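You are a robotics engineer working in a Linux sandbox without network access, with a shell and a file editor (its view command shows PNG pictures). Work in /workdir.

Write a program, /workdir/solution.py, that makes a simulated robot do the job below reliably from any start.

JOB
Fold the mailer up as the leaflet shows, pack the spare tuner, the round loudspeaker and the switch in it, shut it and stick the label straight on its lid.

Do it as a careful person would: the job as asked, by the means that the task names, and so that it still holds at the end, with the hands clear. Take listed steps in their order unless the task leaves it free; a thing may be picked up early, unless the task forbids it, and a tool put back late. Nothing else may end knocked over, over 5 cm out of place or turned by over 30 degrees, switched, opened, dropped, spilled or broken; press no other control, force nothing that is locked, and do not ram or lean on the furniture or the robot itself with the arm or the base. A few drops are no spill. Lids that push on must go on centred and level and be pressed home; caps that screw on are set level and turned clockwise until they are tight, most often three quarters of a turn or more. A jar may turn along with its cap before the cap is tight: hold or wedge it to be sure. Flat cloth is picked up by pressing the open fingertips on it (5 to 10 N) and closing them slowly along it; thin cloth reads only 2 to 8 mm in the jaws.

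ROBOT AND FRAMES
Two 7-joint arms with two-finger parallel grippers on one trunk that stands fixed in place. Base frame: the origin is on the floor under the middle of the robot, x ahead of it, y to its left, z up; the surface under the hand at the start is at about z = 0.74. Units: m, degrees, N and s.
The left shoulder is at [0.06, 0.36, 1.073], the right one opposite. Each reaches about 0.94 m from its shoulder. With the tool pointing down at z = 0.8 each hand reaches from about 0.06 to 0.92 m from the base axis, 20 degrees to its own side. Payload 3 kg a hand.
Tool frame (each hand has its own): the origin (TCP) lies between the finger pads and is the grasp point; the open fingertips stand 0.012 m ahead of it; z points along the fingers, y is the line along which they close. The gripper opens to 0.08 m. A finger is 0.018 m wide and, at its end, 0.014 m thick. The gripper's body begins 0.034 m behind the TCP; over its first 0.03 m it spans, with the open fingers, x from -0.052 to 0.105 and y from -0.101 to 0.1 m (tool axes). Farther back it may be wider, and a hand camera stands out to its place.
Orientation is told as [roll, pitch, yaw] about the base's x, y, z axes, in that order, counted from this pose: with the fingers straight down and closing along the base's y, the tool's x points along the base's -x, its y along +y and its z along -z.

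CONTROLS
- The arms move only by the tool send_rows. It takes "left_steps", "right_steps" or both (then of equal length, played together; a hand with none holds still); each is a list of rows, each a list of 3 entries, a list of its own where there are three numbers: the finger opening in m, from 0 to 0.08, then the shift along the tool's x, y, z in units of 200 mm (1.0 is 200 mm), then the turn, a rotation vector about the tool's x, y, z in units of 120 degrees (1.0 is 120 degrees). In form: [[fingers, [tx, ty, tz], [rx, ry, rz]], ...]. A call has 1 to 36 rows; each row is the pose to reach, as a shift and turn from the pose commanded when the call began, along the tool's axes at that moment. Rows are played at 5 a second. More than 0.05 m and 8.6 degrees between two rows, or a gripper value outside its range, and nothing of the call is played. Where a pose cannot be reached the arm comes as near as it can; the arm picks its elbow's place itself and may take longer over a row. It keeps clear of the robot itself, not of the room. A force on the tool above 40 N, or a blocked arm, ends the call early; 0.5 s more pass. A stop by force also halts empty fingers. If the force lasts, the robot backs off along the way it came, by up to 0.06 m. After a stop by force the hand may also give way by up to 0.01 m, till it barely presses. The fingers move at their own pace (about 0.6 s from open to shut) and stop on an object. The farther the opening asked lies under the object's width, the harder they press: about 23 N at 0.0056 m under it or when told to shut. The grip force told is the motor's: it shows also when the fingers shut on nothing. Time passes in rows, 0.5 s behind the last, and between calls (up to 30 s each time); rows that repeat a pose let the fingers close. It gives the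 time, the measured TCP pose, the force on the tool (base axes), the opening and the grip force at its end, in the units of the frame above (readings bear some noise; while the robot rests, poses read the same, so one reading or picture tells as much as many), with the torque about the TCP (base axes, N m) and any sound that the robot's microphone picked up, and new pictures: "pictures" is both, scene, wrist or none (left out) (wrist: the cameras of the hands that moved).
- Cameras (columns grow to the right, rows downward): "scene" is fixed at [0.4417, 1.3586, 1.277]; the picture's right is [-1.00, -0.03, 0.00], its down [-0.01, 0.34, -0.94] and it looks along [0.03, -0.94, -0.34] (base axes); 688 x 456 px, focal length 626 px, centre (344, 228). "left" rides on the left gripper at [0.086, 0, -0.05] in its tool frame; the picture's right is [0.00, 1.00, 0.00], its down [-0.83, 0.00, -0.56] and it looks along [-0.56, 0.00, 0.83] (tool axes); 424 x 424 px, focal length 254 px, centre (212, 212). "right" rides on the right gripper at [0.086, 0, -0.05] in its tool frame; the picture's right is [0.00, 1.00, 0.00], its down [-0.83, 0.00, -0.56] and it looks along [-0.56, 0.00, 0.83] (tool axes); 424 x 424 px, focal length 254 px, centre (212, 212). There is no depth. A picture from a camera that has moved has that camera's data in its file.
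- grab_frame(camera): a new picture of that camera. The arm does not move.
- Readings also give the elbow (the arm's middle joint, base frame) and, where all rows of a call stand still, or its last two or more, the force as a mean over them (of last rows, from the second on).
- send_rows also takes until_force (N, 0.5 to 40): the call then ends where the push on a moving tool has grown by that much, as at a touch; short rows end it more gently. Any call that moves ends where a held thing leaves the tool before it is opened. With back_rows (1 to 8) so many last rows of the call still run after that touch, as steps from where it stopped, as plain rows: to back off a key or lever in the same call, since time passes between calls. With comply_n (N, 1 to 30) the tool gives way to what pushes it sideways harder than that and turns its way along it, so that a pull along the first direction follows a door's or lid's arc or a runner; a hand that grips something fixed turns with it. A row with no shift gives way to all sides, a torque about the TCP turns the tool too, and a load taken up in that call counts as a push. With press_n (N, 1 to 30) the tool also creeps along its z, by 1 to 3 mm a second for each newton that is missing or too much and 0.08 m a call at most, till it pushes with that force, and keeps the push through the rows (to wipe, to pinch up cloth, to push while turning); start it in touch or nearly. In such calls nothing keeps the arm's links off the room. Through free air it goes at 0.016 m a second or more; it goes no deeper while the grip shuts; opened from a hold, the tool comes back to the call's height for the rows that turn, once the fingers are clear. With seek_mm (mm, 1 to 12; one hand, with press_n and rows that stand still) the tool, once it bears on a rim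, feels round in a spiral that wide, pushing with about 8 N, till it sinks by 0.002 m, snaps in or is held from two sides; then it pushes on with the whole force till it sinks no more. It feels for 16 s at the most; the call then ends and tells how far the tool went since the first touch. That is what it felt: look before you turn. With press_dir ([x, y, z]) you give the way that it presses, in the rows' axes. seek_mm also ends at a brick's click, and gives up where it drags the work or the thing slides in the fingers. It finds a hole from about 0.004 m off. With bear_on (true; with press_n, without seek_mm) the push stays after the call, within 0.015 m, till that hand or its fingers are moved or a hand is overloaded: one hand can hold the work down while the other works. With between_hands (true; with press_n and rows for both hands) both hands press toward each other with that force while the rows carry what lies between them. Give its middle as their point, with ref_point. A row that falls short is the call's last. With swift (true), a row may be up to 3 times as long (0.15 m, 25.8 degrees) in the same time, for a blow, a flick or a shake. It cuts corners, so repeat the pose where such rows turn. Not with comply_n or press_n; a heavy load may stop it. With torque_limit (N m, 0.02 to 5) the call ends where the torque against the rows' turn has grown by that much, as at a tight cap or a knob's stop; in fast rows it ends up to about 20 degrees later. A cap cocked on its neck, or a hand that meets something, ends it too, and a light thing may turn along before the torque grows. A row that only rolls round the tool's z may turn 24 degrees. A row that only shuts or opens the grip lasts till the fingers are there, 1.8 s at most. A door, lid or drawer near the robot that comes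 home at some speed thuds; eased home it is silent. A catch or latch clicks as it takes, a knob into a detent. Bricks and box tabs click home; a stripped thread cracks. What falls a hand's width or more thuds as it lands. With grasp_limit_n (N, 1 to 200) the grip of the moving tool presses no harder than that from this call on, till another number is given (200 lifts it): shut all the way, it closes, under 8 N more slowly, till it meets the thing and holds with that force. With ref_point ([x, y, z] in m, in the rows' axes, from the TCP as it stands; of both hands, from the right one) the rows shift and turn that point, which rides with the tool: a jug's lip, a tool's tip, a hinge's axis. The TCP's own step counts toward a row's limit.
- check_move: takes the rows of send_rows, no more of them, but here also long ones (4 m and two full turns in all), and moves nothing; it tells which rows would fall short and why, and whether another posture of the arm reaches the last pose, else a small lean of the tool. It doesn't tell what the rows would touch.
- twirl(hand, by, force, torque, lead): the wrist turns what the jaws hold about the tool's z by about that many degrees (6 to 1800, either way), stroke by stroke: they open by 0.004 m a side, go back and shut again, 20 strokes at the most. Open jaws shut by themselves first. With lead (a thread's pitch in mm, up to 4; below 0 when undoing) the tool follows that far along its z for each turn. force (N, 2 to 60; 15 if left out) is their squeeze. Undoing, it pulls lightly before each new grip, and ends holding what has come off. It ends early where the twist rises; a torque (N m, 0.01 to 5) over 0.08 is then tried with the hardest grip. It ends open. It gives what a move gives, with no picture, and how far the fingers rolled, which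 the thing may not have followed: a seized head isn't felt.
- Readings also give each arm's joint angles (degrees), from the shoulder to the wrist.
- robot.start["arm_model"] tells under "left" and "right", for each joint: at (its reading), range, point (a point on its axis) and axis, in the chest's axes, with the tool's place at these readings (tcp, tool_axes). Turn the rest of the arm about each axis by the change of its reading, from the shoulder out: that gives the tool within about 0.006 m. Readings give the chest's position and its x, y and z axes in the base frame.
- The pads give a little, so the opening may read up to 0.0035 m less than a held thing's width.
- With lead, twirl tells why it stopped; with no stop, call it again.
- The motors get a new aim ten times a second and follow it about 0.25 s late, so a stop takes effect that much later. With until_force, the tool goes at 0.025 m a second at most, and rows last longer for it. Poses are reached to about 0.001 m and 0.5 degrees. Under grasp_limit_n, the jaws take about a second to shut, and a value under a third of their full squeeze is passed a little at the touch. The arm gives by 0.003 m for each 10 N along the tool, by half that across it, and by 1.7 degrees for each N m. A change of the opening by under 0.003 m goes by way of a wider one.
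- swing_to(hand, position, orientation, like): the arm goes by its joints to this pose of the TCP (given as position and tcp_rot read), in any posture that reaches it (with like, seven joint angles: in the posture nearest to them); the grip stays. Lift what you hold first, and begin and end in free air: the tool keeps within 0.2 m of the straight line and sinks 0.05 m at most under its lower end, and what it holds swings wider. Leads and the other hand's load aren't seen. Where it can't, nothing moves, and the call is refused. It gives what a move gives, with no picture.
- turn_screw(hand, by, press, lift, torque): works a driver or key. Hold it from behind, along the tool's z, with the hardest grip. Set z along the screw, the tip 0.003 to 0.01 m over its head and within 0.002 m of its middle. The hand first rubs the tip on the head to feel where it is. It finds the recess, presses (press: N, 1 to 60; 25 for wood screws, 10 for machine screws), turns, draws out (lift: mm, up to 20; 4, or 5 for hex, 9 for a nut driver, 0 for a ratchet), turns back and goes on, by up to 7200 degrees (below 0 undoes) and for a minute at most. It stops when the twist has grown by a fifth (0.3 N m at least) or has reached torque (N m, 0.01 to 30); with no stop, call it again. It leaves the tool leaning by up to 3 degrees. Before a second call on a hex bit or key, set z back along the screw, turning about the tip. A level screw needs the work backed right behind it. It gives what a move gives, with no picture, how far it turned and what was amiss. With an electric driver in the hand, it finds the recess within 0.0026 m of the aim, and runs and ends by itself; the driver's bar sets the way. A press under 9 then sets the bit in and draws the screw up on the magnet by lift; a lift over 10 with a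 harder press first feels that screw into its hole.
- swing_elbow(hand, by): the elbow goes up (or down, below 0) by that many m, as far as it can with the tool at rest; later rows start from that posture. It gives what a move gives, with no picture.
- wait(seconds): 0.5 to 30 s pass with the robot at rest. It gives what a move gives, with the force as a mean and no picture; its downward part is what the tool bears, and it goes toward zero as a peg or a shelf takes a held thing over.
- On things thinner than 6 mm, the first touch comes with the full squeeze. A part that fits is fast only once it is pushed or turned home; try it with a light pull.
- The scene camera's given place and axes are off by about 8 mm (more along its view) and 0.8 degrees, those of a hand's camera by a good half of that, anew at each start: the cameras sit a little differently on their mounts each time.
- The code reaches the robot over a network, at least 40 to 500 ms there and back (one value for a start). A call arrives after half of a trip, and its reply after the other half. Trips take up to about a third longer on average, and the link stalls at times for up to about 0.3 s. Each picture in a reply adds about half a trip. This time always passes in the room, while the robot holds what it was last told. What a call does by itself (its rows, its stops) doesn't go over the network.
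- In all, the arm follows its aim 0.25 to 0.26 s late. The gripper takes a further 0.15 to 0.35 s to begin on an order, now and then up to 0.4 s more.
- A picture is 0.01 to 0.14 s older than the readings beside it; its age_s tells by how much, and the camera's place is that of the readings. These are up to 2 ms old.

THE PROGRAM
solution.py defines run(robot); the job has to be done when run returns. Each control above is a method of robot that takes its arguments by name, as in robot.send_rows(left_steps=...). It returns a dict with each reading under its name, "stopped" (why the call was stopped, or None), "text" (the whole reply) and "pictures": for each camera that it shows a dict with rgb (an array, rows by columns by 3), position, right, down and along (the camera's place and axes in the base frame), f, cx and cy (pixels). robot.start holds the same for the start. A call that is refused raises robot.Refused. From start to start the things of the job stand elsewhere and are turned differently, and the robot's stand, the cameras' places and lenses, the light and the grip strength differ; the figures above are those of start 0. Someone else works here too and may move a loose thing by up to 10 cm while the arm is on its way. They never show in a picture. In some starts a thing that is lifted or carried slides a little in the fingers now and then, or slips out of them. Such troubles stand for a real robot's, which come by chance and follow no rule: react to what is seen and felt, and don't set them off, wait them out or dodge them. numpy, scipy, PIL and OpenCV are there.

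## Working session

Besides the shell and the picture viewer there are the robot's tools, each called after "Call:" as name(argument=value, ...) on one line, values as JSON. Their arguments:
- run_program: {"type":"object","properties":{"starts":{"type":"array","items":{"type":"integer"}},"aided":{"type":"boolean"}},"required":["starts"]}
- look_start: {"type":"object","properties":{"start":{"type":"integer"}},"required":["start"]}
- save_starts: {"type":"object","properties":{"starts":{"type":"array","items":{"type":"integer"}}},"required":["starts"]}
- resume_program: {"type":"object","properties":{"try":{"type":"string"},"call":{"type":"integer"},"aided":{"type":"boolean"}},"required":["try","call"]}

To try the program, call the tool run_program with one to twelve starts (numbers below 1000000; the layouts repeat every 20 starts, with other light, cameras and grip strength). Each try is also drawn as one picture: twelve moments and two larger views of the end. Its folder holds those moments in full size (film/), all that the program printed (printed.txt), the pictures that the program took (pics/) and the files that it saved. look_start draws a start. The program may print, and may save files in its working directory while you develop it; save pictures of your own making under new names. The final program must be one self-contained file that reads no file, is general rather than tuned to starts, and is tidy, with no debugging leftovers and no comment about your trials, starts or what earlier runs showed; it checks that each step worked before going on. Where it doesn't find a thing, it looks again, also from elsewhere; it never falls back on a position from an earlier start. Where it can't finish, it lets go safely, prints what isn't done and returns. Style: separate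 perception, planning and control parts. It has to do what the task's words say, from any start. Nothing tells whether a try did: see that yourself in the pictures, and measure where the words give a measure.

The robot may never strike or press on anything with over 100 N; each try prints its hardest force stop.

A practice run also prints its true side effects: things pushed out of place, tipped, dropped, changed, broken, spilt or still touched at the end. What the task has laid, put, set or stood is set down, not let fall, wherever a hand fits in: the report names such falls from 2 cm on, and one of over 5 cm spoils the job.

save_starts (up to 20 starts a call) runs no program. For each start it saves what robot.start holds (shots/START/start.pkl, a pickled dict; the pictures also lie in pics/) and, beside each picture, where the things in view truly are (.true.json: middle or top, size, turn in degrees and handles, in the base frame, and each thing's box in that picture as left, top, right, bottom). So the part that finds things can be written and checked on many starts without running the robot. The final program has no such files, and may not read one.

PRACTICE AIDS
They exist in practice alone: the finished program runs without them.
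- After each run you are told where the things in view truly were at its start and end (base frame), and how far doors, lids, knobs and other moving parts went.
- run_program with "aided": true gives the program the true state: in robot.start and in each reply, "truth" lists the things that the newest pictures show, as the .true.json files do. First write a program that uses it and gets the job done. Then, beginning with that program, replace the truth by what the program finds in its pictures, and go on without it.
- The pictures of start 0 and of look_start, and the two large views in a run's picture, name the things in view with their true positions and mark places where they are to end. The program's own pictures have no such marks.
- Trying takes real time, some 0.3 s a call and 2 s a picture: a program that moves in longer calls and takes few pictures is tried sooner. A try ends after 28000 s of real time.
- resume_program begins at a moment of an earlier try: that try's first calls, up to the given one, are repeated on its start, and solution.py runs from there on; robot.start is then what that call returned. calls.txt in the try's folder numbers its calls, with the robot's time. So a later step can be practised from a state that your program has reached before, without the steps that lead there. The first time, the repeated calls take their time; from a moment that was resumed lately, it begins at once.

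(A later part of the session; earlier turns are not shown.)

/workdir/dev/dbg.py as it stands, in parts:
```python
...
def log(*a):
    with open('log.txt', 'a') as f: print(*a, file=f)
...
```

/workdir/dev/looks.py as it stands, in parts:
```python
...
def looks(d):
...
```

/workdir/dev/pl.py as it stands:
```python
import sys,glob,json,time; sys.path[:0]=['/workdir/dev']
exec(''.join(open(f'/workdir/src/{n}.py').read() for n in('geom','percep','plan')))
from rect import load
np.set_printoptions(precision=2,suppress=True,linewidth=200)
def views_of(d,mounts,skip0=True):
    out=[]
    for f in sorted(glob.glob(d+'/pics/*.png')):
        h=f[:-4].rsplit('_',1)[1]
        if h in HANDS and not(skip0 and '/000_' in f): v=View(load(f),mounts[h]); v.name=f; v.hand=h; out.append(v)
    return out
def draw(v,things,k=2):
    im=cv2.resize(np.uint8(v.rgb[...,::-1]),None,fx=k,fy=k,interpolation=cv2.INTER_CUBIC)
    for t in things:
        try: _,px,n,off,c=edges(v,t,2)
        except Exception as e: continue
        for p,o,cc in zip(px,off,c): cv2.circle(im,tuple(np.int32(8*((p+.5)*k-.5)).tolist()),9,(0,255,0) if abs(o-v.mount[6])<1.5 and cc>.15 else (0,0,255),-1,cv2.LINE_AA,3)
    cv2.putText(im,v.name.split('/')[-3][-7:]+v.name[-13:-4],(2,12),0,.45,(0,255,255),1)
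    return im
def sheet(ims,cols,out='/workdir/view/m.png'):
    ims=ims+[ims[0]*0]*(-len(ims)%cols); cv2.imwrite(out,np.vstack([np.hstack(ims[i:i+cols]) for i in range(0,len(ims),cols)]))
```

```bash
cd /workdir && ls runs/067_start12; grep -v "place \[" runs/067_start12/log.txt | sed 's/ \+/ /g' | cut -c1-210 | sed -n '/raise the back wall/,$p' | head -70
```

```text
calls.txt
film
film.png
log.txt
looks.txt
marks.txt
pics
printed.txt
solution.py
== raise the back wall call 70 clock 164.8
[75] gripped l:[-72.1 -53.8 41.6] F[-0. -0.1 0.4] g2.6 | d(0.4,-0.3,-0.1) z-0 fw=90
[76] dragged l:[-72.4 -53.3 42.3] F[-0.5 0.8 -0.1] g2.7 | d(-0.3,0.4,0.1) z0 fw=90
[82] pressed r:[71.1 78.3 16.8] F[0.5 -3.4 20.1] g0.1 | d(-0.1,0.4,0.2) z0 fw=89
[83] base up l:[-72.3 -14.9 116.3] F[-0.2 -0. -2.8] g2.7 | d(-0.8,19.7,-1.4) z38 bw=43 fw=58
[88] base down l:[-72. -53.7 42.5] F[0.2 -0.5 0.1] g2.7 | d(0.0,0.1,0.2) z0 bw=19 fw=89
[101] pressed l:[-192.9 0.4 15.6] F[-2.9 -3.5 20.9] g49.3 | d(0.3,-11.2,0.1) z0 bw=19
[102] 30 r:[9.9 237.1 106.1] F[-0.3 0.2 -0.1] g50.5 | d(0.4,-11.2,0.1) z0 bw=19
[103] 146 r:[10.7 -93.8 118.9] F[-0.5 -0.1 -0.3] g50.5 | d(0.3,-11.2,0.1) z0 bw=19 fw=80
[116] LOCATED 0.59 d(-1.4,-8.6,1.6) l=0/44 tf=0/-20 bw=19/-29 BAD BOX
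[121] gripped l:[-72.2 -53.7 41.4] F[-0.1 0.1 0.2] g2.8 | d(-1.0,0.2,0.1) z10 bw=19 fw=80
[122] dragged l:[-72. -53. 42.] F[1. 0.4 0.1] g2.8 | d(-1.1,0.9,0.2) z10 bw=19 fw=80
[128] pressed r:[70.5 78.7 17. ] F[1.3 -4.6 22.5] g0.0 | d(-1.0,-0.2,-0.3) z10 bw=11 fw=79
[129] base up l:[-70.7 -12.9 113.6] F[9.3 6.2 -11.3] g2.8 | d(-1.9,21.4,-1.6) z48 bw=45 fw=50 l=6
[134] base down l:[-71.9 -54.3 42.2] F[0.4 -0.2 -0.2] g2.8 | d(-1.1,-0.2,0.2) z10 bw=20 fw=81
[147] pressed l:[-193. 0.8 15.5] F[-3.4 -0.7 18.3] g49.8 | d(-1.9,-5.4,0.6) z0 fw=79
[148] 30 r:[10.2 237.3 105.7] F[-0. 0.6 -0. ] g49.9 | d(-1.8,-5.9,0.4) z0 bw=28 l=3
[149] 146 r:[10.3 -93.9 119.5] F[-1. 1.1 0.5] g49.8 | d(-1.9,-6.0,0.5) z0 fw=79 l=12
[162] LOCATED 0.82 d(0.4,-2.9,0.8) bw=80/84
== fold the right ears call 162 clock 438.4
[167] gripped l:[-72.3 -53.5 42.7] F[0.1 -0.1 0.6] g2.6 | d(-0.4,0.7,0.3) z0 bw=77 fw=90
[168] dragged l:[-72.4 -52.7 42.7] F[-0.4 -0.9 4.1] g2.6 | d(-0.3,1.0,0.1) z0 bw=76 fw=90
[173] front 160 r:[107. -29.1 32.3] F[-0.1 0.3 -0. ] g80.0 l:[-72.3 -52.3 42.5] F[-1.1 -0.9 7.9] g2.6 | d(0.0,1.1,-0.1) z0 fw=90 rfe=163
[180] back 160 r:[105.4 36.7 40.5] F[0.1 -0.4 0.5] g80.0 l:[-72.1 -52.1 42.5] F[-0.3 0. 7.3] g2.5 | d(-0.4,2.1,0.4) z0 fw=90 rbe=159 rfe=97
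[193] LOCATED 0.76 d(0.3,-0.9,0.6) tf=1/33 rbe=94/95 rfe=97/95
== fold the left ears call 193 clock 527.0
[198] gripped r:[72.1 -53.2 42. ] F[0.2 -0.1 0.2] g2.7 | d(1.4,0.7,-0.1) z0 bw=72 fw=90 rbe=94 rfe=97
[199] dragged r:[72.2 -52.4 41.9] F[-0.1 0.1 0.2] g2.7 | d(1.7,1.5,-0.2) z0 bw=71 fw=90 rbe=94 rfe=97
[204] front 160 l:[-106.9 -29.7 32.2] F[-0.1 0.7 0.4] g79.8 r:[71.6 -53.1 41.5] F[0.5 -0. 5.3] g2.7 | d(0.7,0.2,0.4) z0 fw=90 lfe=162 rbe=94 rfe=97
[211] back 160 l:[-106. 36.8 40.3] F[-0.8 -0.7 0.1] g79.8 r:[71.8 -52.9 41.4] F[0.3 -0.4 5.7] g2.7 | d(1.3,1.1,-0.4) z-0 fw=90 lbe=159 lfe=96 rbe=94 rfe=97
[226] LOCATED 0.96 d(0.2,-0.8,0.8) lbe=94/95 lfe=96/95
== close the right side call 226 clock 615.1
[231] gripped r:[62.4 -53.5 41.7] F[0. 0.1 0.3] g2.9 | d(2.3,0.2,-0.1) z-0 bw=69 fw=90 lfe=96 rbe=94 rfe=97
[232] dragged r:[62.2 -53.8 42.5] F[0.2 0.1 0.2] g2.9 | d(2.0,0.0,-0.1) z0 bw=70 fw=90 lfe=96 rbe=94 rfe=97
[233] tilted r:[105.8 -53.1 52.8] F[-0. -0.5 2.8] g2.9 | d(41.3,2.8,-2.6) z74 bw=70 fw=89 lfe=96 rbe=94 rfe=96 row=52
[244] gripped l:[-71.5 -53.4 42.1] F[0.1 -0.1 0.1] g2.8 | d(0.3,0.2,0.2) z0 bw=70 fw=90 lbe=94 lfe=85 rfe=96
[250] 90 r:[109.1 0.3 117.1] F[0.5 -0.3 0.2] g0.2 l:[-72.1 -53. 41.7] F[-1.2 -0.8 9.3] g2.8 | d(-0.1,0.6,0.2) z-0 fw=90 lbe=94 lfe=85 rbe=94 rfe=96 riw=6 row=84 rwt=6
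[251] (85, 70) r:[91.6 -0.4 79.3] F[-0. 0.9 1.6] g69.7 l:[-72. -53. 41.7] F[-0.8 -0.2 9. ] g2.8 | d(-0.0,0.8,0.0) z-0 fw=90 lbe=94 lfe=85 rbe=103 rfe=97 riw=14 row=90 rwt=66
[253] (132, 40) r:[74.8 0.4 46.3] F[-0.6 -0.1 4.5] g39.8 l:[-71.9 -53.2 41.4] F[-0.8 -0.1 9.2] g2.8 | d(0.0,0.6,0.2) z-0 bw=70 fw=90 lbe=94 lfe=85 rbe=95 rfe=97 riw=84 row=90 rwt=47
[255] (113, 49) r:[74. -0.2 56.7] F[0.1 0.1 -0. ] g49.2 l:[-71.9 -53.6 41.3] F[-0.3 -0.4 8.9] g2.8 | d(-0.0,0.2,-0.0) z0 bw=71 fw=90 lbe=94 lfe=85 rbe=88 rfe=97 riw=67 row=86 rwt=50
[263] (143, 34) r:[78.1 -0.9 38.2] F[0.6 0.2 1.4] g34.1 l:[-49.3 69.3 206.3] F[0.1 -0.1 -0.4] g0.2 | d(-0.3,-0.3,0.7) z-0 bw=88 fw=82 rbe=90 rfe=91 riw=82 row=89 rwt=63
[264] (31, 28) r:[82.7 -1.7 30.8] F[-0.1 -0.2 0.2] g27.8 | d(-0.8,-1.4,1.0) z-0 bw=88 fw=82 rbe=90 rfe=89 riw=94 row=89 rwt=68
[265] (24, 20) r:[86.7 -1.4 32. ] F[-0.1 -0. -0. ] g17.8 | d(-0.5,-0.5,0.7) z0 bw=88 fw=82 rbe=89 rfe=89 riw=106 row=90 rwt=68
 # 266 stopped in row 7 (right hand): the held thing left the tool; the commanded pose is now the measured one
[266] (16, 12) r:[90.7 -1.9 33.5] F[0.1 0.1 1.1] g27.2 | d(7.2,-1.2,1.2) z0 bw=88 fw=82 rbe=89 rfe=89 riw=102 row=89 rwt=59
[267] ('pinch', 32, 0) r:[89.4 -1.1 32.9] F[-0.1 0.1 4.3] g12.3 | d(-0.0,0.2,0.8) z-0 bw=88 fw=82 rbe=90 rfe=90 riw=116 row=90 rwt=63
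[268] ('pinch', 29, 0) r:[89.3 -1.1 32.7] F[2.1 -0.7 9.3] g12.7 | d(-0.0,0.2,0.8) z-0 bw=88 fw=82 rbe=90 rfe=90 riw=116 row=90 rwt=64
[269] ('pinch', 24, 0) r:[88.8 -0.2 27.2] F[0.3 -0.2 7.7] g12.6 | d(-0.6,0.5,0.5) z-0 bw=88 fw=82 rbe=90 rfe=90 riw=116 row=90 rwt=64
[270] ('pinch', 21, 0) r:[88.7 -0.2 26.8] F[1.2 -0.2 13.1] g12.7 | d(-0.6,0.5,0.5) z-0 bw=88 fw=82 rbe=90 rfe=90 riw=114 row=90 rwt=66
[271] ('pinch', 18, 0) r:[88.7 -0.3 26.3] F[3. -2.1 21.5] g13.3 | d(-0.5,0.3,0.5) z-0 bw=88 fw=82 rbe=90 rfe=90 riw=110 row=90 rwt=70
[285] LOCATED 0.35 d(-24.8,-12.7,3.3) row=52/-21 riw=67/90 rwt=39/90 BAD BOX
[293] LOCATED 0.29 d(40.2,-10.7,-1.7) row=52/73 riw=67/90 rwt=39/90 BAD BOX
GAVE UP the mailer is not to be made out
```

```bash
cd /workdir && cat > dev/lg.sh <<'E'
# lg.sh dir from-title [n lines]
grep -v "place \[" /workdir/runs/$1/log.txt | sed 's/ \+/ /g' | cut -c1-${W:-200} | sed -n "/== $2/,\$p" | head -${3:-40}
E
sh dev/lg.sh 067_start0 'raise the back' 17; sh dev/lg.sh 067_start0 'close the right' 30; sed -n 268,287p runs/067_start12/calls.txt | cut -c1-150; ls runs/067_start12/film
```

```text
== raise the back wall call 74 clock 165.8
 posture left [ 64. 13. -19. 109. 5. 58. 84.] strain 2.7 [0.3 0.3 0. 0. 0. 0. 1.7 0. 0.1 0.1]
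[79] gripped l:[-72.5 -53.5 41.6] F[-0. 0. 0.2] g2.6 | d(-0.5,0.0,0.0) z0 fw=90
[81] dragged l:[-71.9 -52.8 41.9] F[0. -0.1 -0.1] g2.6 | d(-0.2,1.0,0.3) z0 fw=90
[87] pressed r:[70.9 78.7 17. ] F[3.8 -3.3 21.8] g0.0 | d(-0.3,0.8,0.2) z0 fw=89
[88] base up l:[-72.2 -14.3 117. ] F[0.2 0.2 -3.7] g2.6 | d(-1.2,20.7,-1.4) z38 bw=44 fw=57
[93] base down l:[-72. -53.2 41.7] F[0.1 0.1 1.2] g2.6 | d(-0.5,0.6,0.3) z0 bw=20 fw=90
[106] pressed l:[-193.1 0.8 15.7] F[-0.3 -5.7 19.7] g49.7 | d(0.3,-4.4,0.6) z0 
[107] 30 r:[10.1 237.8 106.1] F[0.4 0.7 0.3] g49.9 | d(0.0,-4.2,0.7) z0 bw=29 l=3
[108] 146 r:[10. -93.3 119.6] F[-0.2 0.8 0.6] g49.6 | d(0.3,-4.5,0.6) z-0 fw=80 l=12
[121] LOCATED 0.70 d(0.5,-0.3,0.1) bw=80/118
[126] gripped l:[-72.2 -53.3 41.5] F[-0.1 -0.2 0.1] g2.8 | d(0.0,0.2,-0.2) z0 bw=77 fw=90
[127] dragged l:[-72.3 -53.6 41.5] F[0.1 -0.2 -0.1] g2.8 | d(-0.1,-0.0,-0.1) z0 bw=75 fw=90
[139] pressed l:[-192.6 0.9 15.4] F[-3.5 -2.4 21.5] g49.5 | d(-0.1,-0.4,-0.1) z-0 bw=75 fw=83
[140] 30 r:[10.2 237.1 106.3] F[0.3 -0.2 0.1] g49.6 | d(-0.1,-0.4,-0.2) z-0 bw=75
[141] 146 r:[10.3 -93.3 119.7] F[0.2 1. 0.4] g49.6 | d(-0.1,-0.2,-0.1) z0 fw=83 lbe=-3 l=12
[154] LOCATED 0.94 d(0.4,-0.4,-0.1) bw=80/81
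== close the right side call 218 clock 585.1
[223] gripped r:[62.2 -53.9 42.4] F[-0.1 -0. 0. ] g3.0 | d(1.3,0.1,-0.1) z0 bw=70 fw=90 lfe=96 rbe=94 rfe=96
[224] dragged r:[61.9 -53. 42. ] F[-1. 0.4 0.1] g3.0 | d(0.9,0.3,0.1) z0 bw=70 fw=90 lfe=96 rbe=94 rfe=96
[225] tilted r:[106. -53.6 52.5] F[-0.2 -0. 1.4] g3.0 | d(41.2,2.5,-3.3) z74 bw=70 fw=90 lfe=96 rbe=94 rfe=96 row=52
[236] gripped l:[-72.4 -52.5 40.8] F[0.1 -0. 0.2] g2.9 | d(-0.6,1.2,0.2) z0 bw=70 fw=90 lbe=94 lfe=85 rfe=96
[242] 90 r:[108.8 1. 116.4] F[0.9 -0.6 -0.1] g0.0 l:[-72.8 -52.1 40.7] F[0.3 -0.5 5.1] g2.9 | d(-1.5,2.0,0.6) z0 fw=90 lbe=94 lfe=85 rbe=94 rfe=96 riw=6 row=83 rwt=7
[243] (85, 70) r:[92.1 0.2 79.6] F[0.1 -0.6 2.1] g70.3 l:[-73.2 -52.2 40.7] F[-0.5 -0.2 5. ] g2.9 | d(-1.5,2.1,0.3) z-0 fw=90 lbe=94 lfe=85 rbe=100 rfe=96 riw=18 row=90 rwt=63
[245] (132, 40) r:[75. -0. 46.9] F[-0.4 0.2 4.3] g39.7 l:[-73.1 -52.2 40.7] F[-0.1 -0.4 5. ] g2.9 | d(-1.5,2.1,0.4) z-0 bw=71 fw=90 lbe=94 lfe=85 rbe=95 rfe=96 riw=85 row=90 rwt=47
[247] (113, 49) r:[73.8 0.2 58.3] F[0.4 0. -0.2] g48.9 l:[-73.1 -52.2 40.7] F[-0.4 -0.2 5. ] g2.9 | d(-1.4,1.9,0.3) z0 bw=71 fw=90 lbe=94 lfe=85 rbe=88 rfe=96 riw=68 row=85 rwt=49
[255] (143, 34) r:[77.5 -0.6 38.7] F[0.2 -0.4 1.1] g32.4 l:[-49.4 69.3 205.6] F[-0. -0.1 -0.1] g0.1 | d(-1.5,1.4,0.6) z-0 bw=89 fw=83 rbe=89 rfe=89 riw=84 row=89 rwt=62
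[256] (31, 28) r:[83.1 -0.9 31.6] F[0.2 -0.2 0.2] g25.3 | d(-1.1,0.3,1.1) z0 bw=89 fw=83 rbe=90 rfe=89 riw=101 row=89 rwt=64
[257] (24, 20) r:[86.7 -0.7 32.4] F[0. -0.1 -0. ] g18.6 | d(-0.1,1.4,0.7) z0 bw=89 fw=83 rbe=90 rfe=89 riw=110 row=90 rwt=63
[258] (16, 12) r:[90.6 -1.5 32.9] F[0.1 0.1 0.3] g12.7 | d(1.3,1.2,0.1) z0 bw=89 fw=83 rbe=90 rfe=90 riw=117 row=90 rwt=62
[259] ('pinch', 32, 0) r:[89.6 -1.8 32.7] F[0.3 -0.6 1.3] g12.0 | d(0.3,1.3,-0.0) z0 bw=89 fw=83 rbe=90 rfe=90 riw=118 row=90 rwt=61
[260] ('pinch', 29, 0) r:[89.1 -1.8 32.2] F[3.2 0. 7.5] g12.6 | d(-0.1,1.1,0.0) z-0 bw=89 fw=83 rbe=90 rfe=90 riw=118 row=90 rwt=62
[261] ('pinch', 24, 0) r:[88.1 -1.5 27.8] F[0.9 -0. 8.6] g12.5 | d(-1.3,1.4,-0.1) z-0 bw=89 fw=83 rbe=90 rfe=90 riw=118 row=90 rwt=62
[262] ('pinch', 21, 0) r:[88. -1.7 27. ] F[2.8 -0.2 12.9] g12.8 | d(-1.4,1.4,-0.1) z-0 bw=89 fw=83 rbe=90 rfe=90 riw=117 row=90 rwt=63
[263] ('pinch', 18, 0) r:[87.9 -1.7 26.6] F[4.6 -0.4 17.3] g12.9 | d(-1.4,1.2,-0.0) z-0 bw=89 fw=83 rbe=90 rfe=90 riw=113 row=90 rwt=67
 # 269 heard: thud
[277] LOCATED 0.33 d(-39.7,26.0,11.9) fw=83/107 row=51/48 rwt=37/90 riw=69/90 BAD BOX
[285] LOCATED 0.33 d(-23.5,-28.2,5.8) row=51/76 rwt=37/90 riw=69/90 BAD BOX
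GAVE UP the mailer is not to be made out
268 720.3 s send_rows
269 722.3 s send_rows
270 724.1 s send_rows
271 726.0 s send_rows
272 728.0 s send_rows
273 729.0 s send_rows
274 730.0 s send_rows
275 731.0 s send_rows
276 734.3 s swing_to
277 736.1 s send_rows
278 738.1 s swing_to
279 740.2 s swing_to
280 742.2 s send_rows
281 743.3 s wait
282 743.4 s grab_frame
283 746.9 s swing_to
284 748.0 s wait
285 748.1 s grab_frame
286 758.6 s swing_to
287 760.8 s swing_to
00_0s.png
01_26s.png
02_74s.png
03_97s.png
04_149s.png
05_196s.png
06_240s.png
07_329s.png
08_416s.png
09_518s.png
10_645s.png
11_769s.png
```

View /workdir/runs/067_start12/film.png

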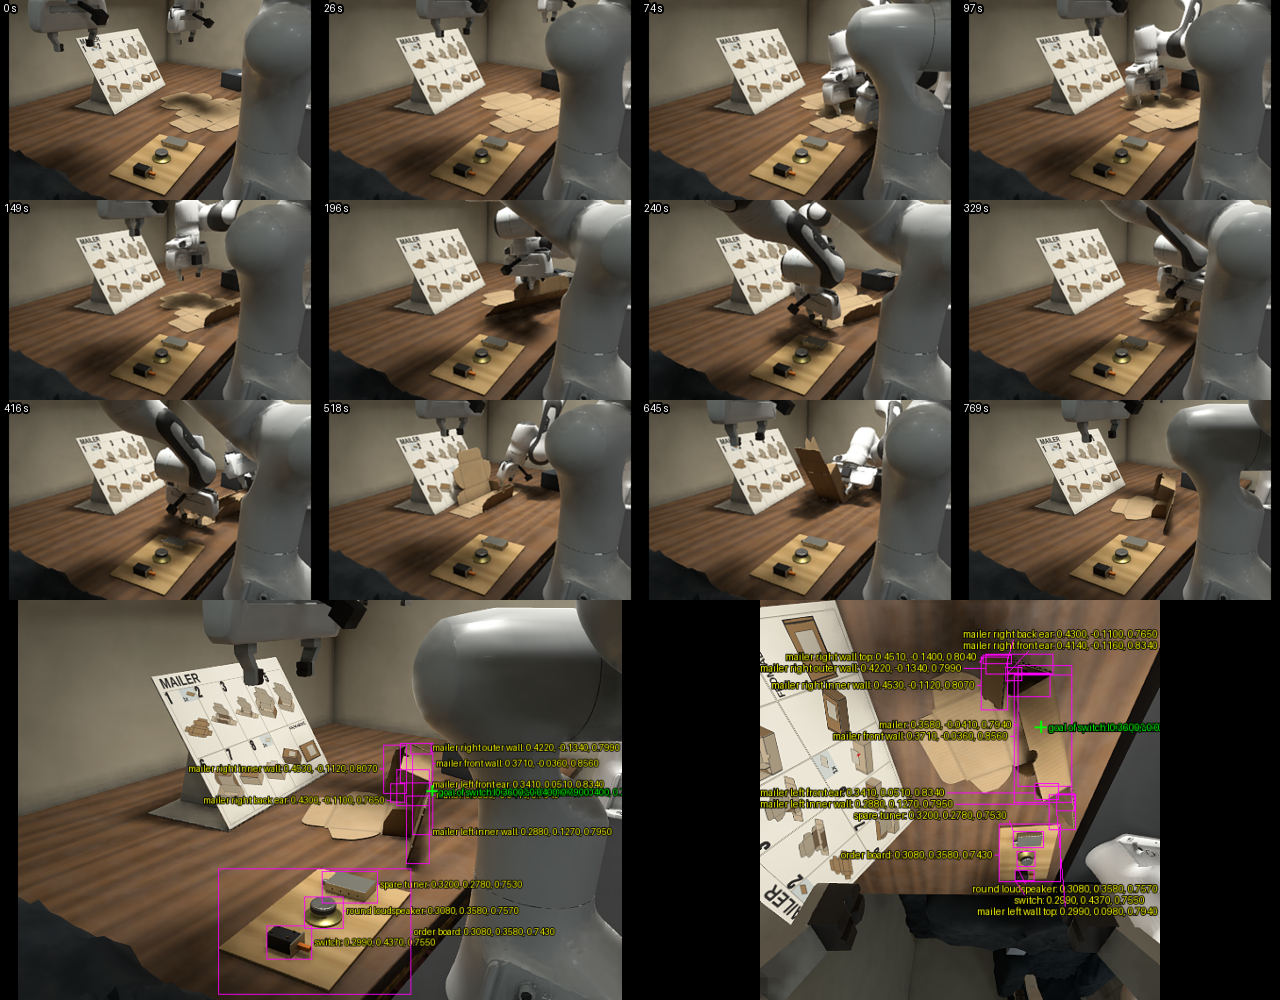

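```bash
cd /workdir && W=170 sh dev/lg.sh 067_start16 'close the right' 60 | sed 's/ \(fw\|lbe\|lfe\)=[0-9]*//g' | grep -v "gripped\|dragged\|tilted\|posture"; W=170 sh dev/lg.sh 067_start10 'close the right' 56 | sed 's/ \(fw\|lbe\|lfe\)=[0-9]*//g'| grep -v "gripped\|dragged\|tilted\|posture\|(85\|(113\|] 90"
```

```text
== close the right side call 182 clock 499.1
[206] 90 r:[108.8 -0.6 117. ] F[0.2 0.3 0.6] g0.0 l:[-72.6 -53.6 40.4] F[-0.3 -0.8 6.2] g2.6 | d(-1.0,0.3,0.3) z0 rbe=92 rfe=95 riw=6 row=83 rwt=7
[207] (85, 70) r:[91.4 -1.2 78.3] F[0.3 1.4 2.1] g69.5 l:[-72.8 -53.4 40.5] F[-0.8 -1.3 6.4] g2.6 | d(-0.8,0.2,-0.1) z-0 rbe=102 rfe=96 riw=17 row=91 
[209] (132, 40) r:[75.1 1.5 46.7] F[-0.3 0.6 3.7] g40.4 l:[-72.7 -53.4 40.5] F[-0.7 -0.7 6.2] g2.6 | d(-1.0,0.5,0.1) z-0 bw=71 rbe=94 rfe=96 riw=83 ro
[211] (113, 49) r:[74. 0.1 58.6] F[0.5 -0.3 0.3] g49.7 l:[-72.6 -53.4 40.4] F[-0.2 -0.5 6.3] g2.6 | d(-1.0,0.4,0.2) z-0 bw=71 rbe=88 rfe=96 riw=66 row
[219] (143, 34) r:[78.2 -1.1 38.7] F[-0.4 -0.3 1.2] g34.1 l:[-49.4 69.3 206.3] F[0. 0.1 -0.2] g0.0 | d(-2.1,-1.2,0.8) z-0 bw=88 rbe=89 rfe=89 riw=83 row=87 rwt=64
[220] (31, 28) r:[83. -1.2 31.6] F[-0.1 -0. 0.4] g27.6 | d(-0.3,-2.3,1.6) z-0 bw=87 rbe=89 rfe=89 riw=96 row=89 rwt=67
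[221] (24, 20) r:[87. -1.6 32. ] F[0.2 -0.3 -0. ] g19.8 | d(0.2,-1.6,0.9) z0 bw=88 rbe=89 rfe=89 riw=104 row=89 rwt=68
[222] (16, 12) r:[91. -0.8 32.6] F[-0.4 -0.4 0.3] g12.9 | d(1.7,0.3,0.4) z0 bw=88 rbe=90 rfe=90 riw=112 row=90 rwt=68
[223] ('pinch', 32, 0) r:[90.2 -2.6 32.9] F[0.3 -0. 1.2] g12.4 | d(0.5,-0.9,-0.1) z0 bw=88 rbe=90 rfe=90 riw=114 row=90 rwt=66
[224] ('pinch', 29, 0) r:[89.8 -2.6 31.5] F[2. -1.4 8.1] g12.5 | d(0.8,-0.8,-0.2) z-0 bw=88 rbe=90 rfe=90 riw=114 row=90 rwt=66
[225] ('pinch', 24, 0) r:[89.4 -2.1 27. ] F[0.7 1.2 6.7] g12.5 | d(0.0,-1.3,0.0) z-0 bw=88 rbe=90 rfe=90 riw=115 row=90 rwt=65
[226] ('pinch', 21, 0) r:[89.5 -2.5 26.2] F[-0. -1. 13.4] g12.8 | d(-0.0,-1.2,0.0) z-0 bw=88 rbe=90 rfe=90 riw=108 row=90 rwt=72
 # 227 heard: click, click
[227] ('pinch', 18, 2) r:[89.4 -2.2 25.2] F[1.6 -5.1 19. ] g13.2 | d(0.0,-1.2,0.0) z0 bw=88 rbe=90 rfe=89 riw=99 row=90 rwt=81
[241] LOCATED 0.88 d(0.1,-0.6,-0.7) row=90/91
== press the right side home call 241 clock 634.8
[249] pressed r:[84.9 -13.3 70.5] F[-1.6 -8.2 22.7] g0.0 | d(-0.3,0.2,-0.3) z0 bw=88 rbe=90 rfe=90 riw=96 row=90 rwt=84
 clicks 2
== close the left side call 251 clock 652.5
[276] 90 l:[-110. 0.5 116.9] F[-0.5 -0. 0.5] g0.0 r:[67. -54.2 40.9] F[0.4 -1.4 7. ] g2.9 | d(0.2,-0.9,0.0) z-0 liw=6 low=83 lwt=7 rbe=89 rfe=90 riw=96 row=90 rwt=8
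[277] (85, 70) l:[-90.5 -0.4 79. ] F[-0.6 0.7 1.1] g70.2 r:[67.2 -54.3 40.9] F[0.8 -1.3 6.7] g2.9 | d(0.3,-1.0,0.0) z-0 liw=11 low=90 lwt=70 rfe=90 riw=96 r
[279] (132, 40) l:[-76.5 0.3 46.5] F[0. 0.7 2.8] g40.3 r:[67.1 -54.2 40.8] F[0.7 -0.9 6.7] g2.9 | d(0.2,-0.8,-0.0) z-0 liw=29 low=90 lwt=99 rfe=90 riw
[284] (143, 34) l:[-78.4 -0.9 39. ] F[-1.2 0.3 4.3] g34.6 r:[338.3 -90.7 314.9] F[0. 0.2 0.3] g39.6 | d(-1.2,-1.7,0.0) z-0 bw=88 liw=40 low=90 lwt=99 
 # 285 stopped in row 10 (left hand): the held thing left the tool; the commanded pose is now the measured one
[285] (31, 28) l:[-82.1 -2.3 30.4] F[0.1 -0.1 1.7] g27.9 | d(0.9,-1.2,-0.2) z-0 bw=88 liw=76 low=89 lwt=86 riw=96
[286] (24, 20) l:[-86.5 -1.2 32.4] F[-0.3 -0.1 0.2] g20.7 | d(-0.4,-0.5,-0.5) z0 bw=88 liw=93 low=89 lwt=77 riw=96
 # 287 heard: click, click
[287] (16, 12) l:[-90.5 -1.5 33.8] F[-0.2 -0. 0.3] g12.9 | d(-1.2,0.1,0.0) z0 bw=88 liw=101 low=90 lwt=79 riw=96
[288] ('pinch', 32, 2) l:[-89. -1.7 32.9] F[-0.3 0. 2.8] g12.2 | d(0.4,0.3,0.3) z-0 bw=88 liw=101 low=90 lwt=79 riw=96
[289] ('pinch', 29, 2) l:[-88.9 -1.8 32.4] F[-0.4 -0.7 8.4] g12.8 | d(0.3,0.2,0.4) z-0 bw=88 liw=101 low=90 lwt=80 riw=96
[290] ('pinch', 24, 2) l:[-89. -1.3 26.4] F[0.4 -0.2 7.3] g13.0 | d(0.4,0.2,0.4) z-0 bw=88 liw=101 low=90 lwt=80 riw=96
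[291] ('pinch', 21, 2) l:[-88.9 -1.5 25.6] F[-1.1 0.7 11.8] g13.0 | d(0.4,0.2,0.4) z-0 bw=88 liw=101 low=90 lwt=80 riw=96
[292] ('pinch', 18, 2) l:[-88.8 -1.7 25. ] F[-2.3 -3.5 17.5] g13.1 | d(0.4,0.3,0.3) z-0 bw=88 liw=97 low=90 lwt=84 riw=96
[302] LOCATED 0.90 d(-0.1,-0.3,-0.5) low=90/90
== press the left side home call 302 clock 769.2
[309] pressed l:[-85.7 -13.8 69.6] F[-0.6 -5.5 23.3] g0.0 | d(0.4,0.2,-0.4) z-0 bw=88 liw=87 low=90 lwt=94
 clicks 2
== pack the loudspeaker call 311 clock 785.5
 seen loudspeaker [-1.2 0.5 0. ] -125.7
[328] held l:[-360.2 -0.5 28.2] F[-0.1 0. 0. ] g33.1 | d(-0.6,-0.0,-0.5) z-0 bw=88 liw=87 low=90 lwt=93
[331] down l:[5.5 5.2 28.4] F[-0.2 0.2 -0.5] g33.1 | d(-0.4,0.0,-0.6) z-0 bw=88 liw=87 rbe=89 rfe=90 riw=96 row=90 rwt=83
 lies loudspeaker [5.5 8.6 3. ] -145
== pack the tuner call 334 clock 824.6
 seen tuner [-6.1 0.2 0. ] -179.5
[351] held l:[-346.2 -75.7 21.2] F[-0. 0. 0.1] g39.2 | d(-0.6,-0.1,-0.5) z-0 liw=87 low=90 lwt=93 rwt=83
[354] down l:[-42.2 -14.8 25.9] F[0.3 -0.5 1.1] g39.2 | d(-0.6,0.0,-0.5) z-0 bw=88 liw=87 low=90 lwt=93 riw=96
 lies tuner [-43.5 4.1 3. ] 88
== pack the switch call 357 clock 865.6
 seen switch [-8.3 0.3 0. ] 0.5
[374] held l:[-384.6 79.9 23.2] F[-0. -0. -0.2] g21.3 | d(-0.4,-0.3,-0.5) z-0 liw=87 low=90 lwt=93 rfe=90 rwt=83
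[377] down l:[48.1 -6.6 25.3] F[-0.3 -0.8 2.4] g21.3 | d(-0.2,0.1,-0.9) z-0 bw=88 liw=87 rbe=89 rfe=90 riw=96 row=90 rwt=83
== close the right side call 181 clock 511.9
[208] (132, 40) r:[74.8 -0. 47.3] F[-0.1 0.4 4.7] g40.3 l:[-72.1 -53.2 42.2] F[-0.9 -0.9 9.1] g2.7 | d(0.2,0.5,0.2) z-0 bw=70 rbe=96 rfe=97 riw=82 row
[218] (143, 34) r:[77.8 0.2 39. ] F[-0.2 0.2 1.3] g33.7 l:[-49.7 69.3 206.5] F[-0.2 0.3 -0.1] g0.0 | d(-2.9,-0.4,0.9) z-0 bw=89 rbe=89 rfe=89 riw=81 row=87 rwt=65
[219] (31, 28) r:[82.6 -1.9 31.3] F[0.1 0.1 0.2] g26.6 | d(-0.9,-2.6,1.2) z-0 bw=88 rbe=90 rfe=90 riw=94 row=89 rwt=69
[220] (24, 20) r:[86.4 -1.7 32.2] F[-0.1 0. 0.3] g20.1 | d(-0.1,-1.8,1.0) z-0 bw=88 rbe=89 rfe=89 riw=103 row=89 rwt=68
 # 221 stopped in row 6 (right hand): the held thing left the tool; the commanded pose is now the measured one
[222] (16, 12) r:[89.9 -1. 34.1] F[-1.2 0.6 4.3] g12.8 | d(0.6,-0.5,0.5) z-0 bw=88 rbe=90 rfe=90 riw=115 row=90 rwt=65
[223] ('pinch', 32, 0) r:[89.9 -1.2 33.8] F[1.5 -0.2 5.8] g12.4 | d(0.6,-0.7,0.5) z-0 bw=88 rbe=90 rfe=90 riw=115 row=90 rwt=65
[224] ('pinch', 29, 0) r:[89.8 -1.2 33.8] F[3.7 -1.7 15.3] g12.4 | d(0.5,-0.6,0.5) z-0 bw=88 rbe=90 rfe=90 riw=115 row=90 rwt=65
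[225] ('pinch', 24, 0) r:[90.3 -1.6 26.4] F[0.6 -1.1 11.6] g13.0 | d(0.9,-0.6,0.2) z-0 bw=88 rbe=90 rfe=90 riw=111 row=90 rwt=69
[226] ('pinch', 21, 0) r:[90.1 -1.6 26.1] F[2. -0.3 14.2] g13.3 | d(0.6,-0.7,0.4) z-0 bw=88 rbe=90 rfe=90 riw=108 row=90 rwt=72
 # 227 heard: click, click
[227] ('pinch', 18, 2) r:[90.2 -1.5 25.3] F[2.9 -1.5 18.9] g13.5 | d(0.6,-0.7,0.4) z-0 bw=88 rbe=90 rfe=90 riw=100 row=90 rwt=80
[241] LOCATED 0.89 d(-0.3,-0.2,0.6) row=90/91
== press the right side home call 241 clock 652.0
[249] pressed r:[85.7 -13.7 70.1] F[0.8 -4.9 20.4] g0.0 | d(-0.2,-0.3,0.7) z-0 bw=88 rbe=90 rfe=90 riw=91 row=90 rwt=89
 clicks 2
== close the left side call 251 clock 671.7
[279] (132, 40) l:[-76.1 0.3 44.6] F[0.6 0.1 2.7] g39.8 r:[65.5 -53.4 41.2] F[0.3 -1.3 12.6] g2.7 | d(0.7,0.0,0.1) z-0 liw=31 low=90 lwt=99 rfe=90 riw
[284] (143, 34) l:[-78.2 -0.6 39.1] F[-0.3 0. 2.5] g34.0 r:[338.3 -90.5 315. ] F[0. 0.2 0.4] g39.8 | d(0.5,-1.2,-0.6) z-0 bw=88 liw=44 low=89 lwt=98 r
[285] (31, 28) l:[-83.2 -0.6 31.2] F[-0.4 -0. 0.5] g27.2 | d(0.0,-0.5,-0.9) z-0 bw=88 liw=71 low=89 lwt=91 riw=91
 # 286 stopped in row 5 (left hand): the held thing left the tool; the commanded pose is now the measured one
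[287] (24, 20) l:[-86.7 -1. 31.8] F[0.5 0.2 0.6] g20.3 | d(0.5,-0.4,-0.4) z-0 bw=88 liw=99 low=89 lwt=73 riw=91
 # 288 stopped in row 5 (left hand): the held thing left the tool; the commanded pose is now the measured one
[289] (16, 12) l:[-89.8 -1.4 33.1] F[0.2 0.4 0.9] g13.1 | d(-0.4,0.3,-0.3) z-0 bw=88 liw=110 low=90 lwt=70 riw=91
[290] ('pinch', 32, 0) l:[-88.6 -1.9 33. ] F[-0.7 -0.6 2.8] g12.3 | d(0.8,0.1,-0.0) z-0 bw=88 liw=109 low=90 lwt=72 riw=91
 # 291 heard: click, click
[291] ('pinch', 29, 2) l:[-88.2 -1.5 32.1] F[0.3 -0.5 7.4] g13.0 | d(1.0,0.3,0.1) z-0 bw=88 liw=101 low=90 lwt=80 riw=91
[292] ('pinch', 24, 2) l:[-87.7 -1.3 27.8] F[-1.1 -0.2 8.8] g13.0 | d(1.6,0.2,-0.1) z-0 bw=88 liw=100 low=90 lwt=80 riw=91
[293] ('pinch', 21, 2) l:[-87.8 -0.9 25.4] F[-1.4 -1.2 12.5] g13.1 | d(1.7,0.2,-0.1) z-0 bw=88 liw=100 low=90 lwt=80 riw=91
[294] ('pinch', 18, 2) l:[-87.7 -0.9 25.3] F[-2.9 -2.9 17.8] g13.1 | d(1.7,0.2,-0.1) z-0 bw=88 liw=100 low=90 lwt=81 riw=91
[304] LOCATED 0.89 d(-0.3,0.3,0.7) low=90/90
== press the left side home call 304 clock 796.2
[311] pressed l:[-85.8 -13.9 69.7] F[-0.5 -5.7 23. ] g0.0 | d(-0.1,0.1,0.5) z-0 bw=88 liw=86 low=90 lwt=94
 clicks 2
== pack the loudspeaker call 313 clock 813.5
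 seen loudspeaker [-0. 0.1 0. ] 20.7
[330] held l:[-278.3 145.9 27. ] F[-0.1 0. 0. ] g0.2 | d(-1.0,-0.1,0.6) z-0 bw=88 liw=86 low=90 lwt=93
TROUBLE the left hand does not hold the loudspeaker [-44.9 56.2 55.1 117.8 -84.8 46.7 93.6] [ 0.7 -39.2 0.5 157.2 0.3 62. -0.1]
[339] LOCATED 0.89 d(-0.5,0.0,0.8) 
 seen loudspeaker [0.8 1. 0. ] -2.5
[355] held l:[-273.9 115.2 27.1] F[0. 0.3 0.2] g32.9 | d(-0.3,-0.3,0.6) z-0 bw=88 liw=86 low=90 lwt=93
[358] down l:[4.8 5.3 29.4] F[0.1 -0.3 -0.9] g32.9 | d(-0.1,-0.2,0.8) z-0 bw=88 liw=86 low=90 rbe=89 rfe=90 riw=91 row=90 rwt=88
```

```bash
cd /workdir && W=230 sh dev/lg.sh 067_start10 'pack the tuner' 30 | sed 's/ \(fw\|lbe\|lfe\|rbe\|rfe\|l.w\|r.w\|.wt\)=[0-9]*//g'; cat runs/067_start10/printed.txt | tail -20; ls runs/067_start10/film; W=200 sh dev/lg.sh 067_start16 'fold the left wing' 30| sed 's/ \(fw\|lbe\|lfe\|rbe\|rfe\|low\|row\)=[0-9]*//g'; cat dev/looks.py; sed -n 60,200p /tmp/d1.txt | grep -v "label grips\|lifter \["
```

```text
== pack the tuner call 361 clock 896.9
 seen tuner [-4. 0.7 0. ] 179.4
[378] held l:[-355.8 119.4 23.2] F[-0.1 -0.1 0.1] g39.0 | d(-0.4,-0.4,0.5) z-0 bw=88
[381] down l:[-41.4 -16.8 25.8] F[-0.5 1. 1.9] g39.0 | d(-0.3,-0.3,0.6) z-0 bw=88
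 lies tuner [-42.3 -4.5 3. ] -91
== pack the switch call 384 clock 936.8
 seen switch [-9.1 -0.2 0. ] -0.4
[401] held l:[-198.1 151.1 25. ] F[-0. 0.1 0.1] g21.1 | d(-0.6,-1.6,-0.4) z-0 bw=88
TROUBLE the left hand does not hold the switch [-18.2 49.3 61.7 122.4 -58.2 35.7 79.3] [ 0.6 -39.2 0.5 157.2 0.3 62. -0.1]
 # 403 heard: thud
[411] LOCATED 0.26 d(108.0,7.3,13.0) BAD BOX
[419] LOCATED 0.47 d(62.0,0.5,-0.6) BAD BOX
GAVE UP the mailer is not to be made out
pack the loudspeaker: the left hand does not hold the loudspeaker
00_0s.png
01_27s.png
02_76s.png
03_102s.png
04_174s.png
05_225s.png
06_335s.png
07_419s.png
08_575s.png
09_712s.png
10_909s.png
11_999s.png
== fold the left wing call 380 clock 903.1
 posture right [ 76. -19. -42. 146. -43. 37. 65.] strain 2.6 [0.1 0.3 0. 0. 0. 0. 1. 0. 0.1 0. ]
[386] gripped r:[90.8 -28.7 42.2] F[-0. 0. 0.4] g9.2 | d(0.8,-0.6,-0.2) z0 bw=88 liw=87 riw=97 rwt=83
[387] dragged r:[90.1 -27.5 42.2] F[0.9 -1.1 4.5] g9.2 | d(0.0,0.3,-0.1) z-0 bw=88 liw=87 riw=97 rwt=83
[392] 160 l:[-101.3 34.1 128.7] F[-1.2 -0.9 0.6] g79.3 r:[89.9 -26.5 42.1] F[1.2 -0.3 5.8] g9.2 | d(-0.0,2.0,-0.6) z-0 llw=162 lwt=93 riw=97 rwt=83
[407] LOCATED 0.89 d(-0.2,-0.5,-0.4) llw=94/95
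== fold the right wing call 407 clock 966.4
[412] gripped l:[-89.4 -29.9 41.4] F[-0.2 0. 0.2] g9.4 | d(0.8,0.2,0.1) z-0 bw=91 liw=88 llw=94 lwt=93 riw=98
[413] dragged l:[-89.2 -28.9 41.2] F[0.1 -0.2 0.1] g9.4 | d(1.0,0.7,-0.1) z0 bw=91 liw=88 llw=94 lwt=93
[418] 160 r:[102. 33.2 128. ] F[1.5 -0.5 0.1] g79.3 l:[-89.1 -28.3 41.3] F[-0.5 0.2 3.8] g9.4 | d(0.9,2.4,0.4) z-0 liw=88 llw=94 lwt=93 rlw=161 rwt=82
[433] LOCATED 0.82 d(-0.4,-0.4,-0.6) rlw=94/96
== crease the tuck flap call 433 clock 1032.6
 label grips [(9.9, 'right', 46, 30), (12.0, 'left', 46, 30), (14.7, 'left', 46, 50)]
 posture left [-76. 55. 105. 138. -77. 64. 71.] strain 2.1 [0.2 0. 0. 0. 0. 0.2 0. 0. 0.3 0. ]
[438] gripped l:[-89.6 -28.4 41. ] F[-0.3 -0. 0.2] g9.2 | d(0.5,0.2,-0.1) z-0 bw=91 liw=88 llw=94 lwt=92
[439] dragged l:[-89.9 -28.4 41.2] F[0. -0.5 0.4] g9.2 | d(0.3,0.3,-0.3) z0 bw=91 liw=88 llw=94 lwt=92
 posture right [ -6. 44. 57. 83. -28. 64. -49.] strain 2.5 [1.3 0.2 0.1 0. 0. 0.1 0.2 0. 0.1 0.6]
[446] 80 l:[-89.4 -28.2 40.7] F[1.2 0.8 4.4] g9.2 r:[52. 31.1 166.4] F[0.5 -1.7 6.5] g6.9 | d(0.8,1.7,0.4) z-0 liw=88 llw=94 lwt=92 rlw=94 tf=66
 # 447 stopped in row 7 (right hand): the held thing left the tool; the commanded pose is now the measured one
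exec(open('/workdir/dev/pl.py').read())
def looks(d):
    L=[json.loads(l) for l in open(d+'/looks.txt')]; M={h:np.zeros(7) for h in HANDS}; V=views_of(d,M); out=[]; k=0
    for l in L:
        vs=[]
        for p in l['places']:
            while np.linalg.norm(V[k].position-p)>0.01: k+=1
            vs.append(V[k]); k+=1
        for h in HANDS: M[h][:]=l['mounts'][h]
        l['views']=vs; l['T']={n[7:]:t['now'] for n,t in l['truth'].items() if 'now' in t and n.startswith('mailer ')}
        l['guess']=Thing(MAILER,Frame(*l['before']['box']),l['before']['angles']); out.append(l)
    return out
def short(n): return ''.join(x[0] for x in n.split())
   strain shut right 3.0 [0.1 0.1 0.  0.  0.  0.  2.2 0.  0.1 0.1]
  stick the label on [510, 30, -90]  
  68 s
start 6
  raise the front wall [381, -36, 243]  
   lifter left -28 -90
  fold the left ears [525, -15, -80] {'fold_ears:l:room': 5}
  pack the tuner [495, -15, -90] {'pack:l:limit': -1} 
   strain pack left 14.7 [7.9 0.1 0.  0.  0.  0.  0.4 6.3 0.  0. ]
  fold the right wing [480, 105, -90]  
   strain take_wall left 8.0 [0.7 2.2 0.  0.  0.  0.  1.8 0.1 0.4 1.4]
  crease the tuck flap [480, 30, -90]  
  shut the lid [480, 30, -90]  
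   strain shut right 3.2 [0.1 0.1 0.  0.  0.  0.  2.4 0.  0.1 0. ]
  stick the label on [480, 30, -90]  
   strain reach_label right 3.2 [0.5 0.  0.  0.  0.  0.  0.1 2.4 0.1 0. ]
  79 s
start 7
  raise the front wall [538, -95, 34]  
   lifter right -28 -90
  crease the tuck flap [510, 45, -90]  
  shut the lid [510, 45, -90]  
   strain shut right 3.0 [0.4 0.1 0.  0.  0.  0.  1.8 0.  0.1 0. ]
  stick the label on [510, 45, -90] {'lay_label:apart': 3, 'dab_label:apart': -93} 
   strain lay_label right 3.0 [0.  0.  0.4 0.  0.  0.3 0.5 0.  0.2 0. ]
  78 s
start 8
  raise the front wall [352, -84, 297] {'raise_front_wall:r:limit': 2} 
   lifter right -55 -90 
   strain raise_front_wall left 6.5 [0.  0.  0.  0.  0.  0.  0.1 0.  0.1 0. ] 
   strain raise_front_wall right 6.2 [4.1 0.2 0.2 0.  0.  0.  0.3 1.3 0.  0. ] 
   strain raise_front_wall left 5.0 [0.  0.  0.  0.  0.  0.  0.1 0.  0.1 0. ] 
   strain raise_front_wall right 6.5 [4.2 0.2 0.3 0.  0.  0.  0.3 1.4 0.  0. ]
  pack the tuner [510, -105, -90] {'pack:l:limit': 0} 
   strain pack left 10.7 [5.8 0.4 0.  0.  0.  0.  1.5 3.  0.  0. ]
  fold the right wing [570, 30, -100]  
   strain take_wall left 3.5 [0.3 0.9 0.  0.  0.  0.  0.7 0.  0.1 0. ]
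  crease the tuck flap [555, 30, -110]  
  shut the lid [555, 30, -110] {'shut:apart': -23, 'withdraw:apart': -23} 
   strain shut right 3.9 [0.3 0.  0.  0.  0.  0.  2.  0.  0.1 0. ]
  stick the label on [555, 30, -110] {'dab_label:apart': -1} 
  80 s
start 9
  raise the front wall [344, 73, 277]  
   lifter right 40 90
  raise the back wall [375, 60, -120] {'take_wall:l:limit': 2} 
   strain take_wall left 5.3 [3.7 0.1 0.  0.  0.  0.  0.1 1.  0.  0. ]
  pack the switch [495, 30, -90] {'pack:l:limit': 1} 
   strain pack left 6.6 [4.4 0.2 0.  0.  0.  0.  0.2 1.6 0.1 0.1]
  crease the tuck flap [495, 60, -90]  
  shut the lid [495, 60, -90]  
   strain shut right 3.2 [0.6 0.1 0.  0.  0.  0.  1.7 0.  0.1 0. ]
  stick the label on [495, 60, -90] {'lay_label:apart': 10, 'dab_label:apart': -95} 
  96 s
start 11
  raise the front wall [476, 173, 281] {'raise_front_wall:apart': -20, '<lambda>:apart': -3, 'prise:apart': -27} 
   lifter right 40 90 
   strain raise_front_wall left 14.9 [0. 0. 0. 0. 0. 0. 0. 0. 0. 0.] 
   strain raise_front_wall right 14.4 [ 0.   0.  13.8  0.1  0.   0.   0.4  0.   0.1  0. ] 
   strain raise_front_wall left 3.4 [0. 0. 0. 0. 0. 0. 0. 0. 0. 0.]
  raise the back wall [465, 150, -120]  
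   strain raise_back_wall left 4.0 [0. 0. 0. 0. 0. 0. 0. 0. 0. 0.] 
   strain raise_back_wall right 10.6 [0.1 5.4 0.9 0.  0.  3.  0.5 0.  0.1 0.6]
  fold the right ears [525, 210, -80]  
   strain fold_ears right 4.1 [0.  0.  0.5 1.1 0.1 0.5 1.6 0.  0.1 0. ]
  fold the right wing [570, 135, -70]  
   strain take_wall left 4.2 [0.7 0.  0.  0.  0.  0.4 0.  0.  0.3 0. ] 
   strain fold_wing right 3.3 [0.  0.3 0.3 0.6 0.  0.6 1.4 0.  0.1 0. ]
  crease the tuck flap [570, 150, -80]  
  stick the label on [570, 150, -80]  
  88 s
start 13
  raise the front wall [425, -60, 328]  
   lifter right 55 -90
  crease the tuck flap [570, 105, -80]  
   strain crease_tuck right 3.2 [2.  0.2 0.1 0.  0.  0.1 0.1 0.  0.1 0.6]
  stick the label on [570, 105, -80]  
  74 s
start 14
  raise the front wall [491, -104, 285]  
   lifter right 40 90
  fold the left wing [555, 30, -90]  
   strain take_wall right 4.0 [0.9 0.1 0.  1.  0.  0.1 0.  0.2 0.3 0. ]
  crease the tuck flap [435, 60, -90]  
   strain take_wall left 3.9 [2.  0.1 0.  0.  0.  0.4 0.  0.6 0.3 0. ]
  shut the lid [435, 60, -90] {'withdraw:r:limit': -22} 
   strain shut right 3.2 [0.1 0.1 0.  0.  0.  0.  2.4 0.  0.1 0. ]
  stick the label on [435, 60, -90] {'lay_label:apart': 3, '<lambda>:apart': 4} 
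   strain lay_label right 3.8 [0.  0.  0.  0.  0.  0.  0.2 0.  0.1 0. ] 
   strain lay_label left 3.4 [0.1 0.  2.2 0.  0.  1.  0.  0.  0.2 0. ]
  74 s
```

```bash
cd /workdir && cat dev/pl.py | head -50; cat > dev/t3.py <<'E'
exec(open('/workdir/dev/looks.py').read())
L=looks('/workdir/runs/067_start10')
for l in L[-3:]: print(l['before']['box'], l['true'], [ (k,np.round(v['centre'],3)) for k,v in l['truth'].items() if 'switch' in k or 'tuner' in k or 'loud' in k])
E
python dev/t3.py; sed -n 396,408p runs/067_start10/calls.txt; ls runs/067_start10/pics | tail -14
```

```text
import sys,glob,json,time; sys.path[:0]=['/workdir/dev']
exec(''.join(open(f'/workdir/src/{n}.py').read() for n in('geom','percep','plan')))
from rect import load
np.set_printoptions(precision=2,suppress=True,linewidth=200)
def views_of(d,mounts,skip0=True):
    out=[]
    for f in sorted(glob.glob(d+'/pics/*.png')):
        h=f[:-4].rsplit('_',1)[1]
        if h in HANDS and not(skip0 and '/000_' in f): v=View(load(f),mounts[h]); v.name=f; v.hand=h; out.append(v)
    return out
def draw(v,things,k=2):
    im=cv2.resize(np.uint8(v.rgb[...,::-1]),None,fx=k,fy=k,interpolation=cv2.INTER_CUBIC)
    for t in things:
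        try: _,px,n,off,c=edges(v,t,2)
        except Exception as e: continue
        for p,o,cc in zip(px,off,c): cv2.circle(im,tuple(np.int32(8*((p+.5)*k-.5)).tolist()),9,(0,255,0) if abs(o-v.mount[6])<1.5 and cc>.15 else (0,0,255),-1,cv2.LINE_AA,3)
    cv2.putText(im,v.name.split('/')[-3][-7:]+v.name[-13:-4],(2,12),0,.45,(0,255,255),1)
    return im
def sheet(ims,cols,out='/workdir/view/m.png'):
    ims=ims+[ims[0]*0]*(-len(ims)%cols); cv2.imwrite(out,np.vstack([np.hstack(ims[i:i+cols]) for i in range(0,len(ims),cols)]))
[[479.72879535638623, -17.03668650498031, 740.0], -90.69703339243019] [[480.0, -15.916251195396967, 740.0], -90.0] [('spare tuner', array([0.62, 0.34, 0.75])), ('round loudspeaker', array([0.6 , 0.25, 0.76])), ('switch', array([0.64, 0.18, 0.76]))]
[[479.9653965962062, -16.374762396033987, 740.0], -90.77488774085812] [[436.00562912118266, -210.21772405797293, 740.0], -83.92180200707774] [('spare tuner', array([ 0.44, -0.16,  0.75])), ('round loudspeaker', array([ 0.45, -0.21,  0.75])), ('switch', array([ 0.49, -0.07,  0.75]))]
[[479.9653965962062, -16.374762396033987, 740.0], -90.77488774085812] [[436.123720977851, -210.17661218634382, 740.0], -83.83198119557372] [('spare tuner', array([ 0.44, -0.16,  0.75])), ('round loudspeaker', array([ 0.45, -0.21,  0.75])), ('switch', array([ 0.49, -0.07,  0.75]))]
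396 957.4 s send_rows
397 958.6 s wait
398 958.9 s grab_frame
399 960.7 s send_rows
400 962.2 s send_rows
401 964.4 s send_rows
402 968.4 s send_rows
403 969.7 s send_rows
404 971.5 s send_rows
405 975.0 s swing_to
406 976.9 s send_rows
407 978.2 s wait
408 978.5 s grab_frame
434_left.json
434_left.png
438_left.json
438_left.png
445_left.json
445_left.png
455_left.json
455_left.png
458_left.json
458_left.png
463_right.json
463_right.png
466_right.json
466_right.png
```

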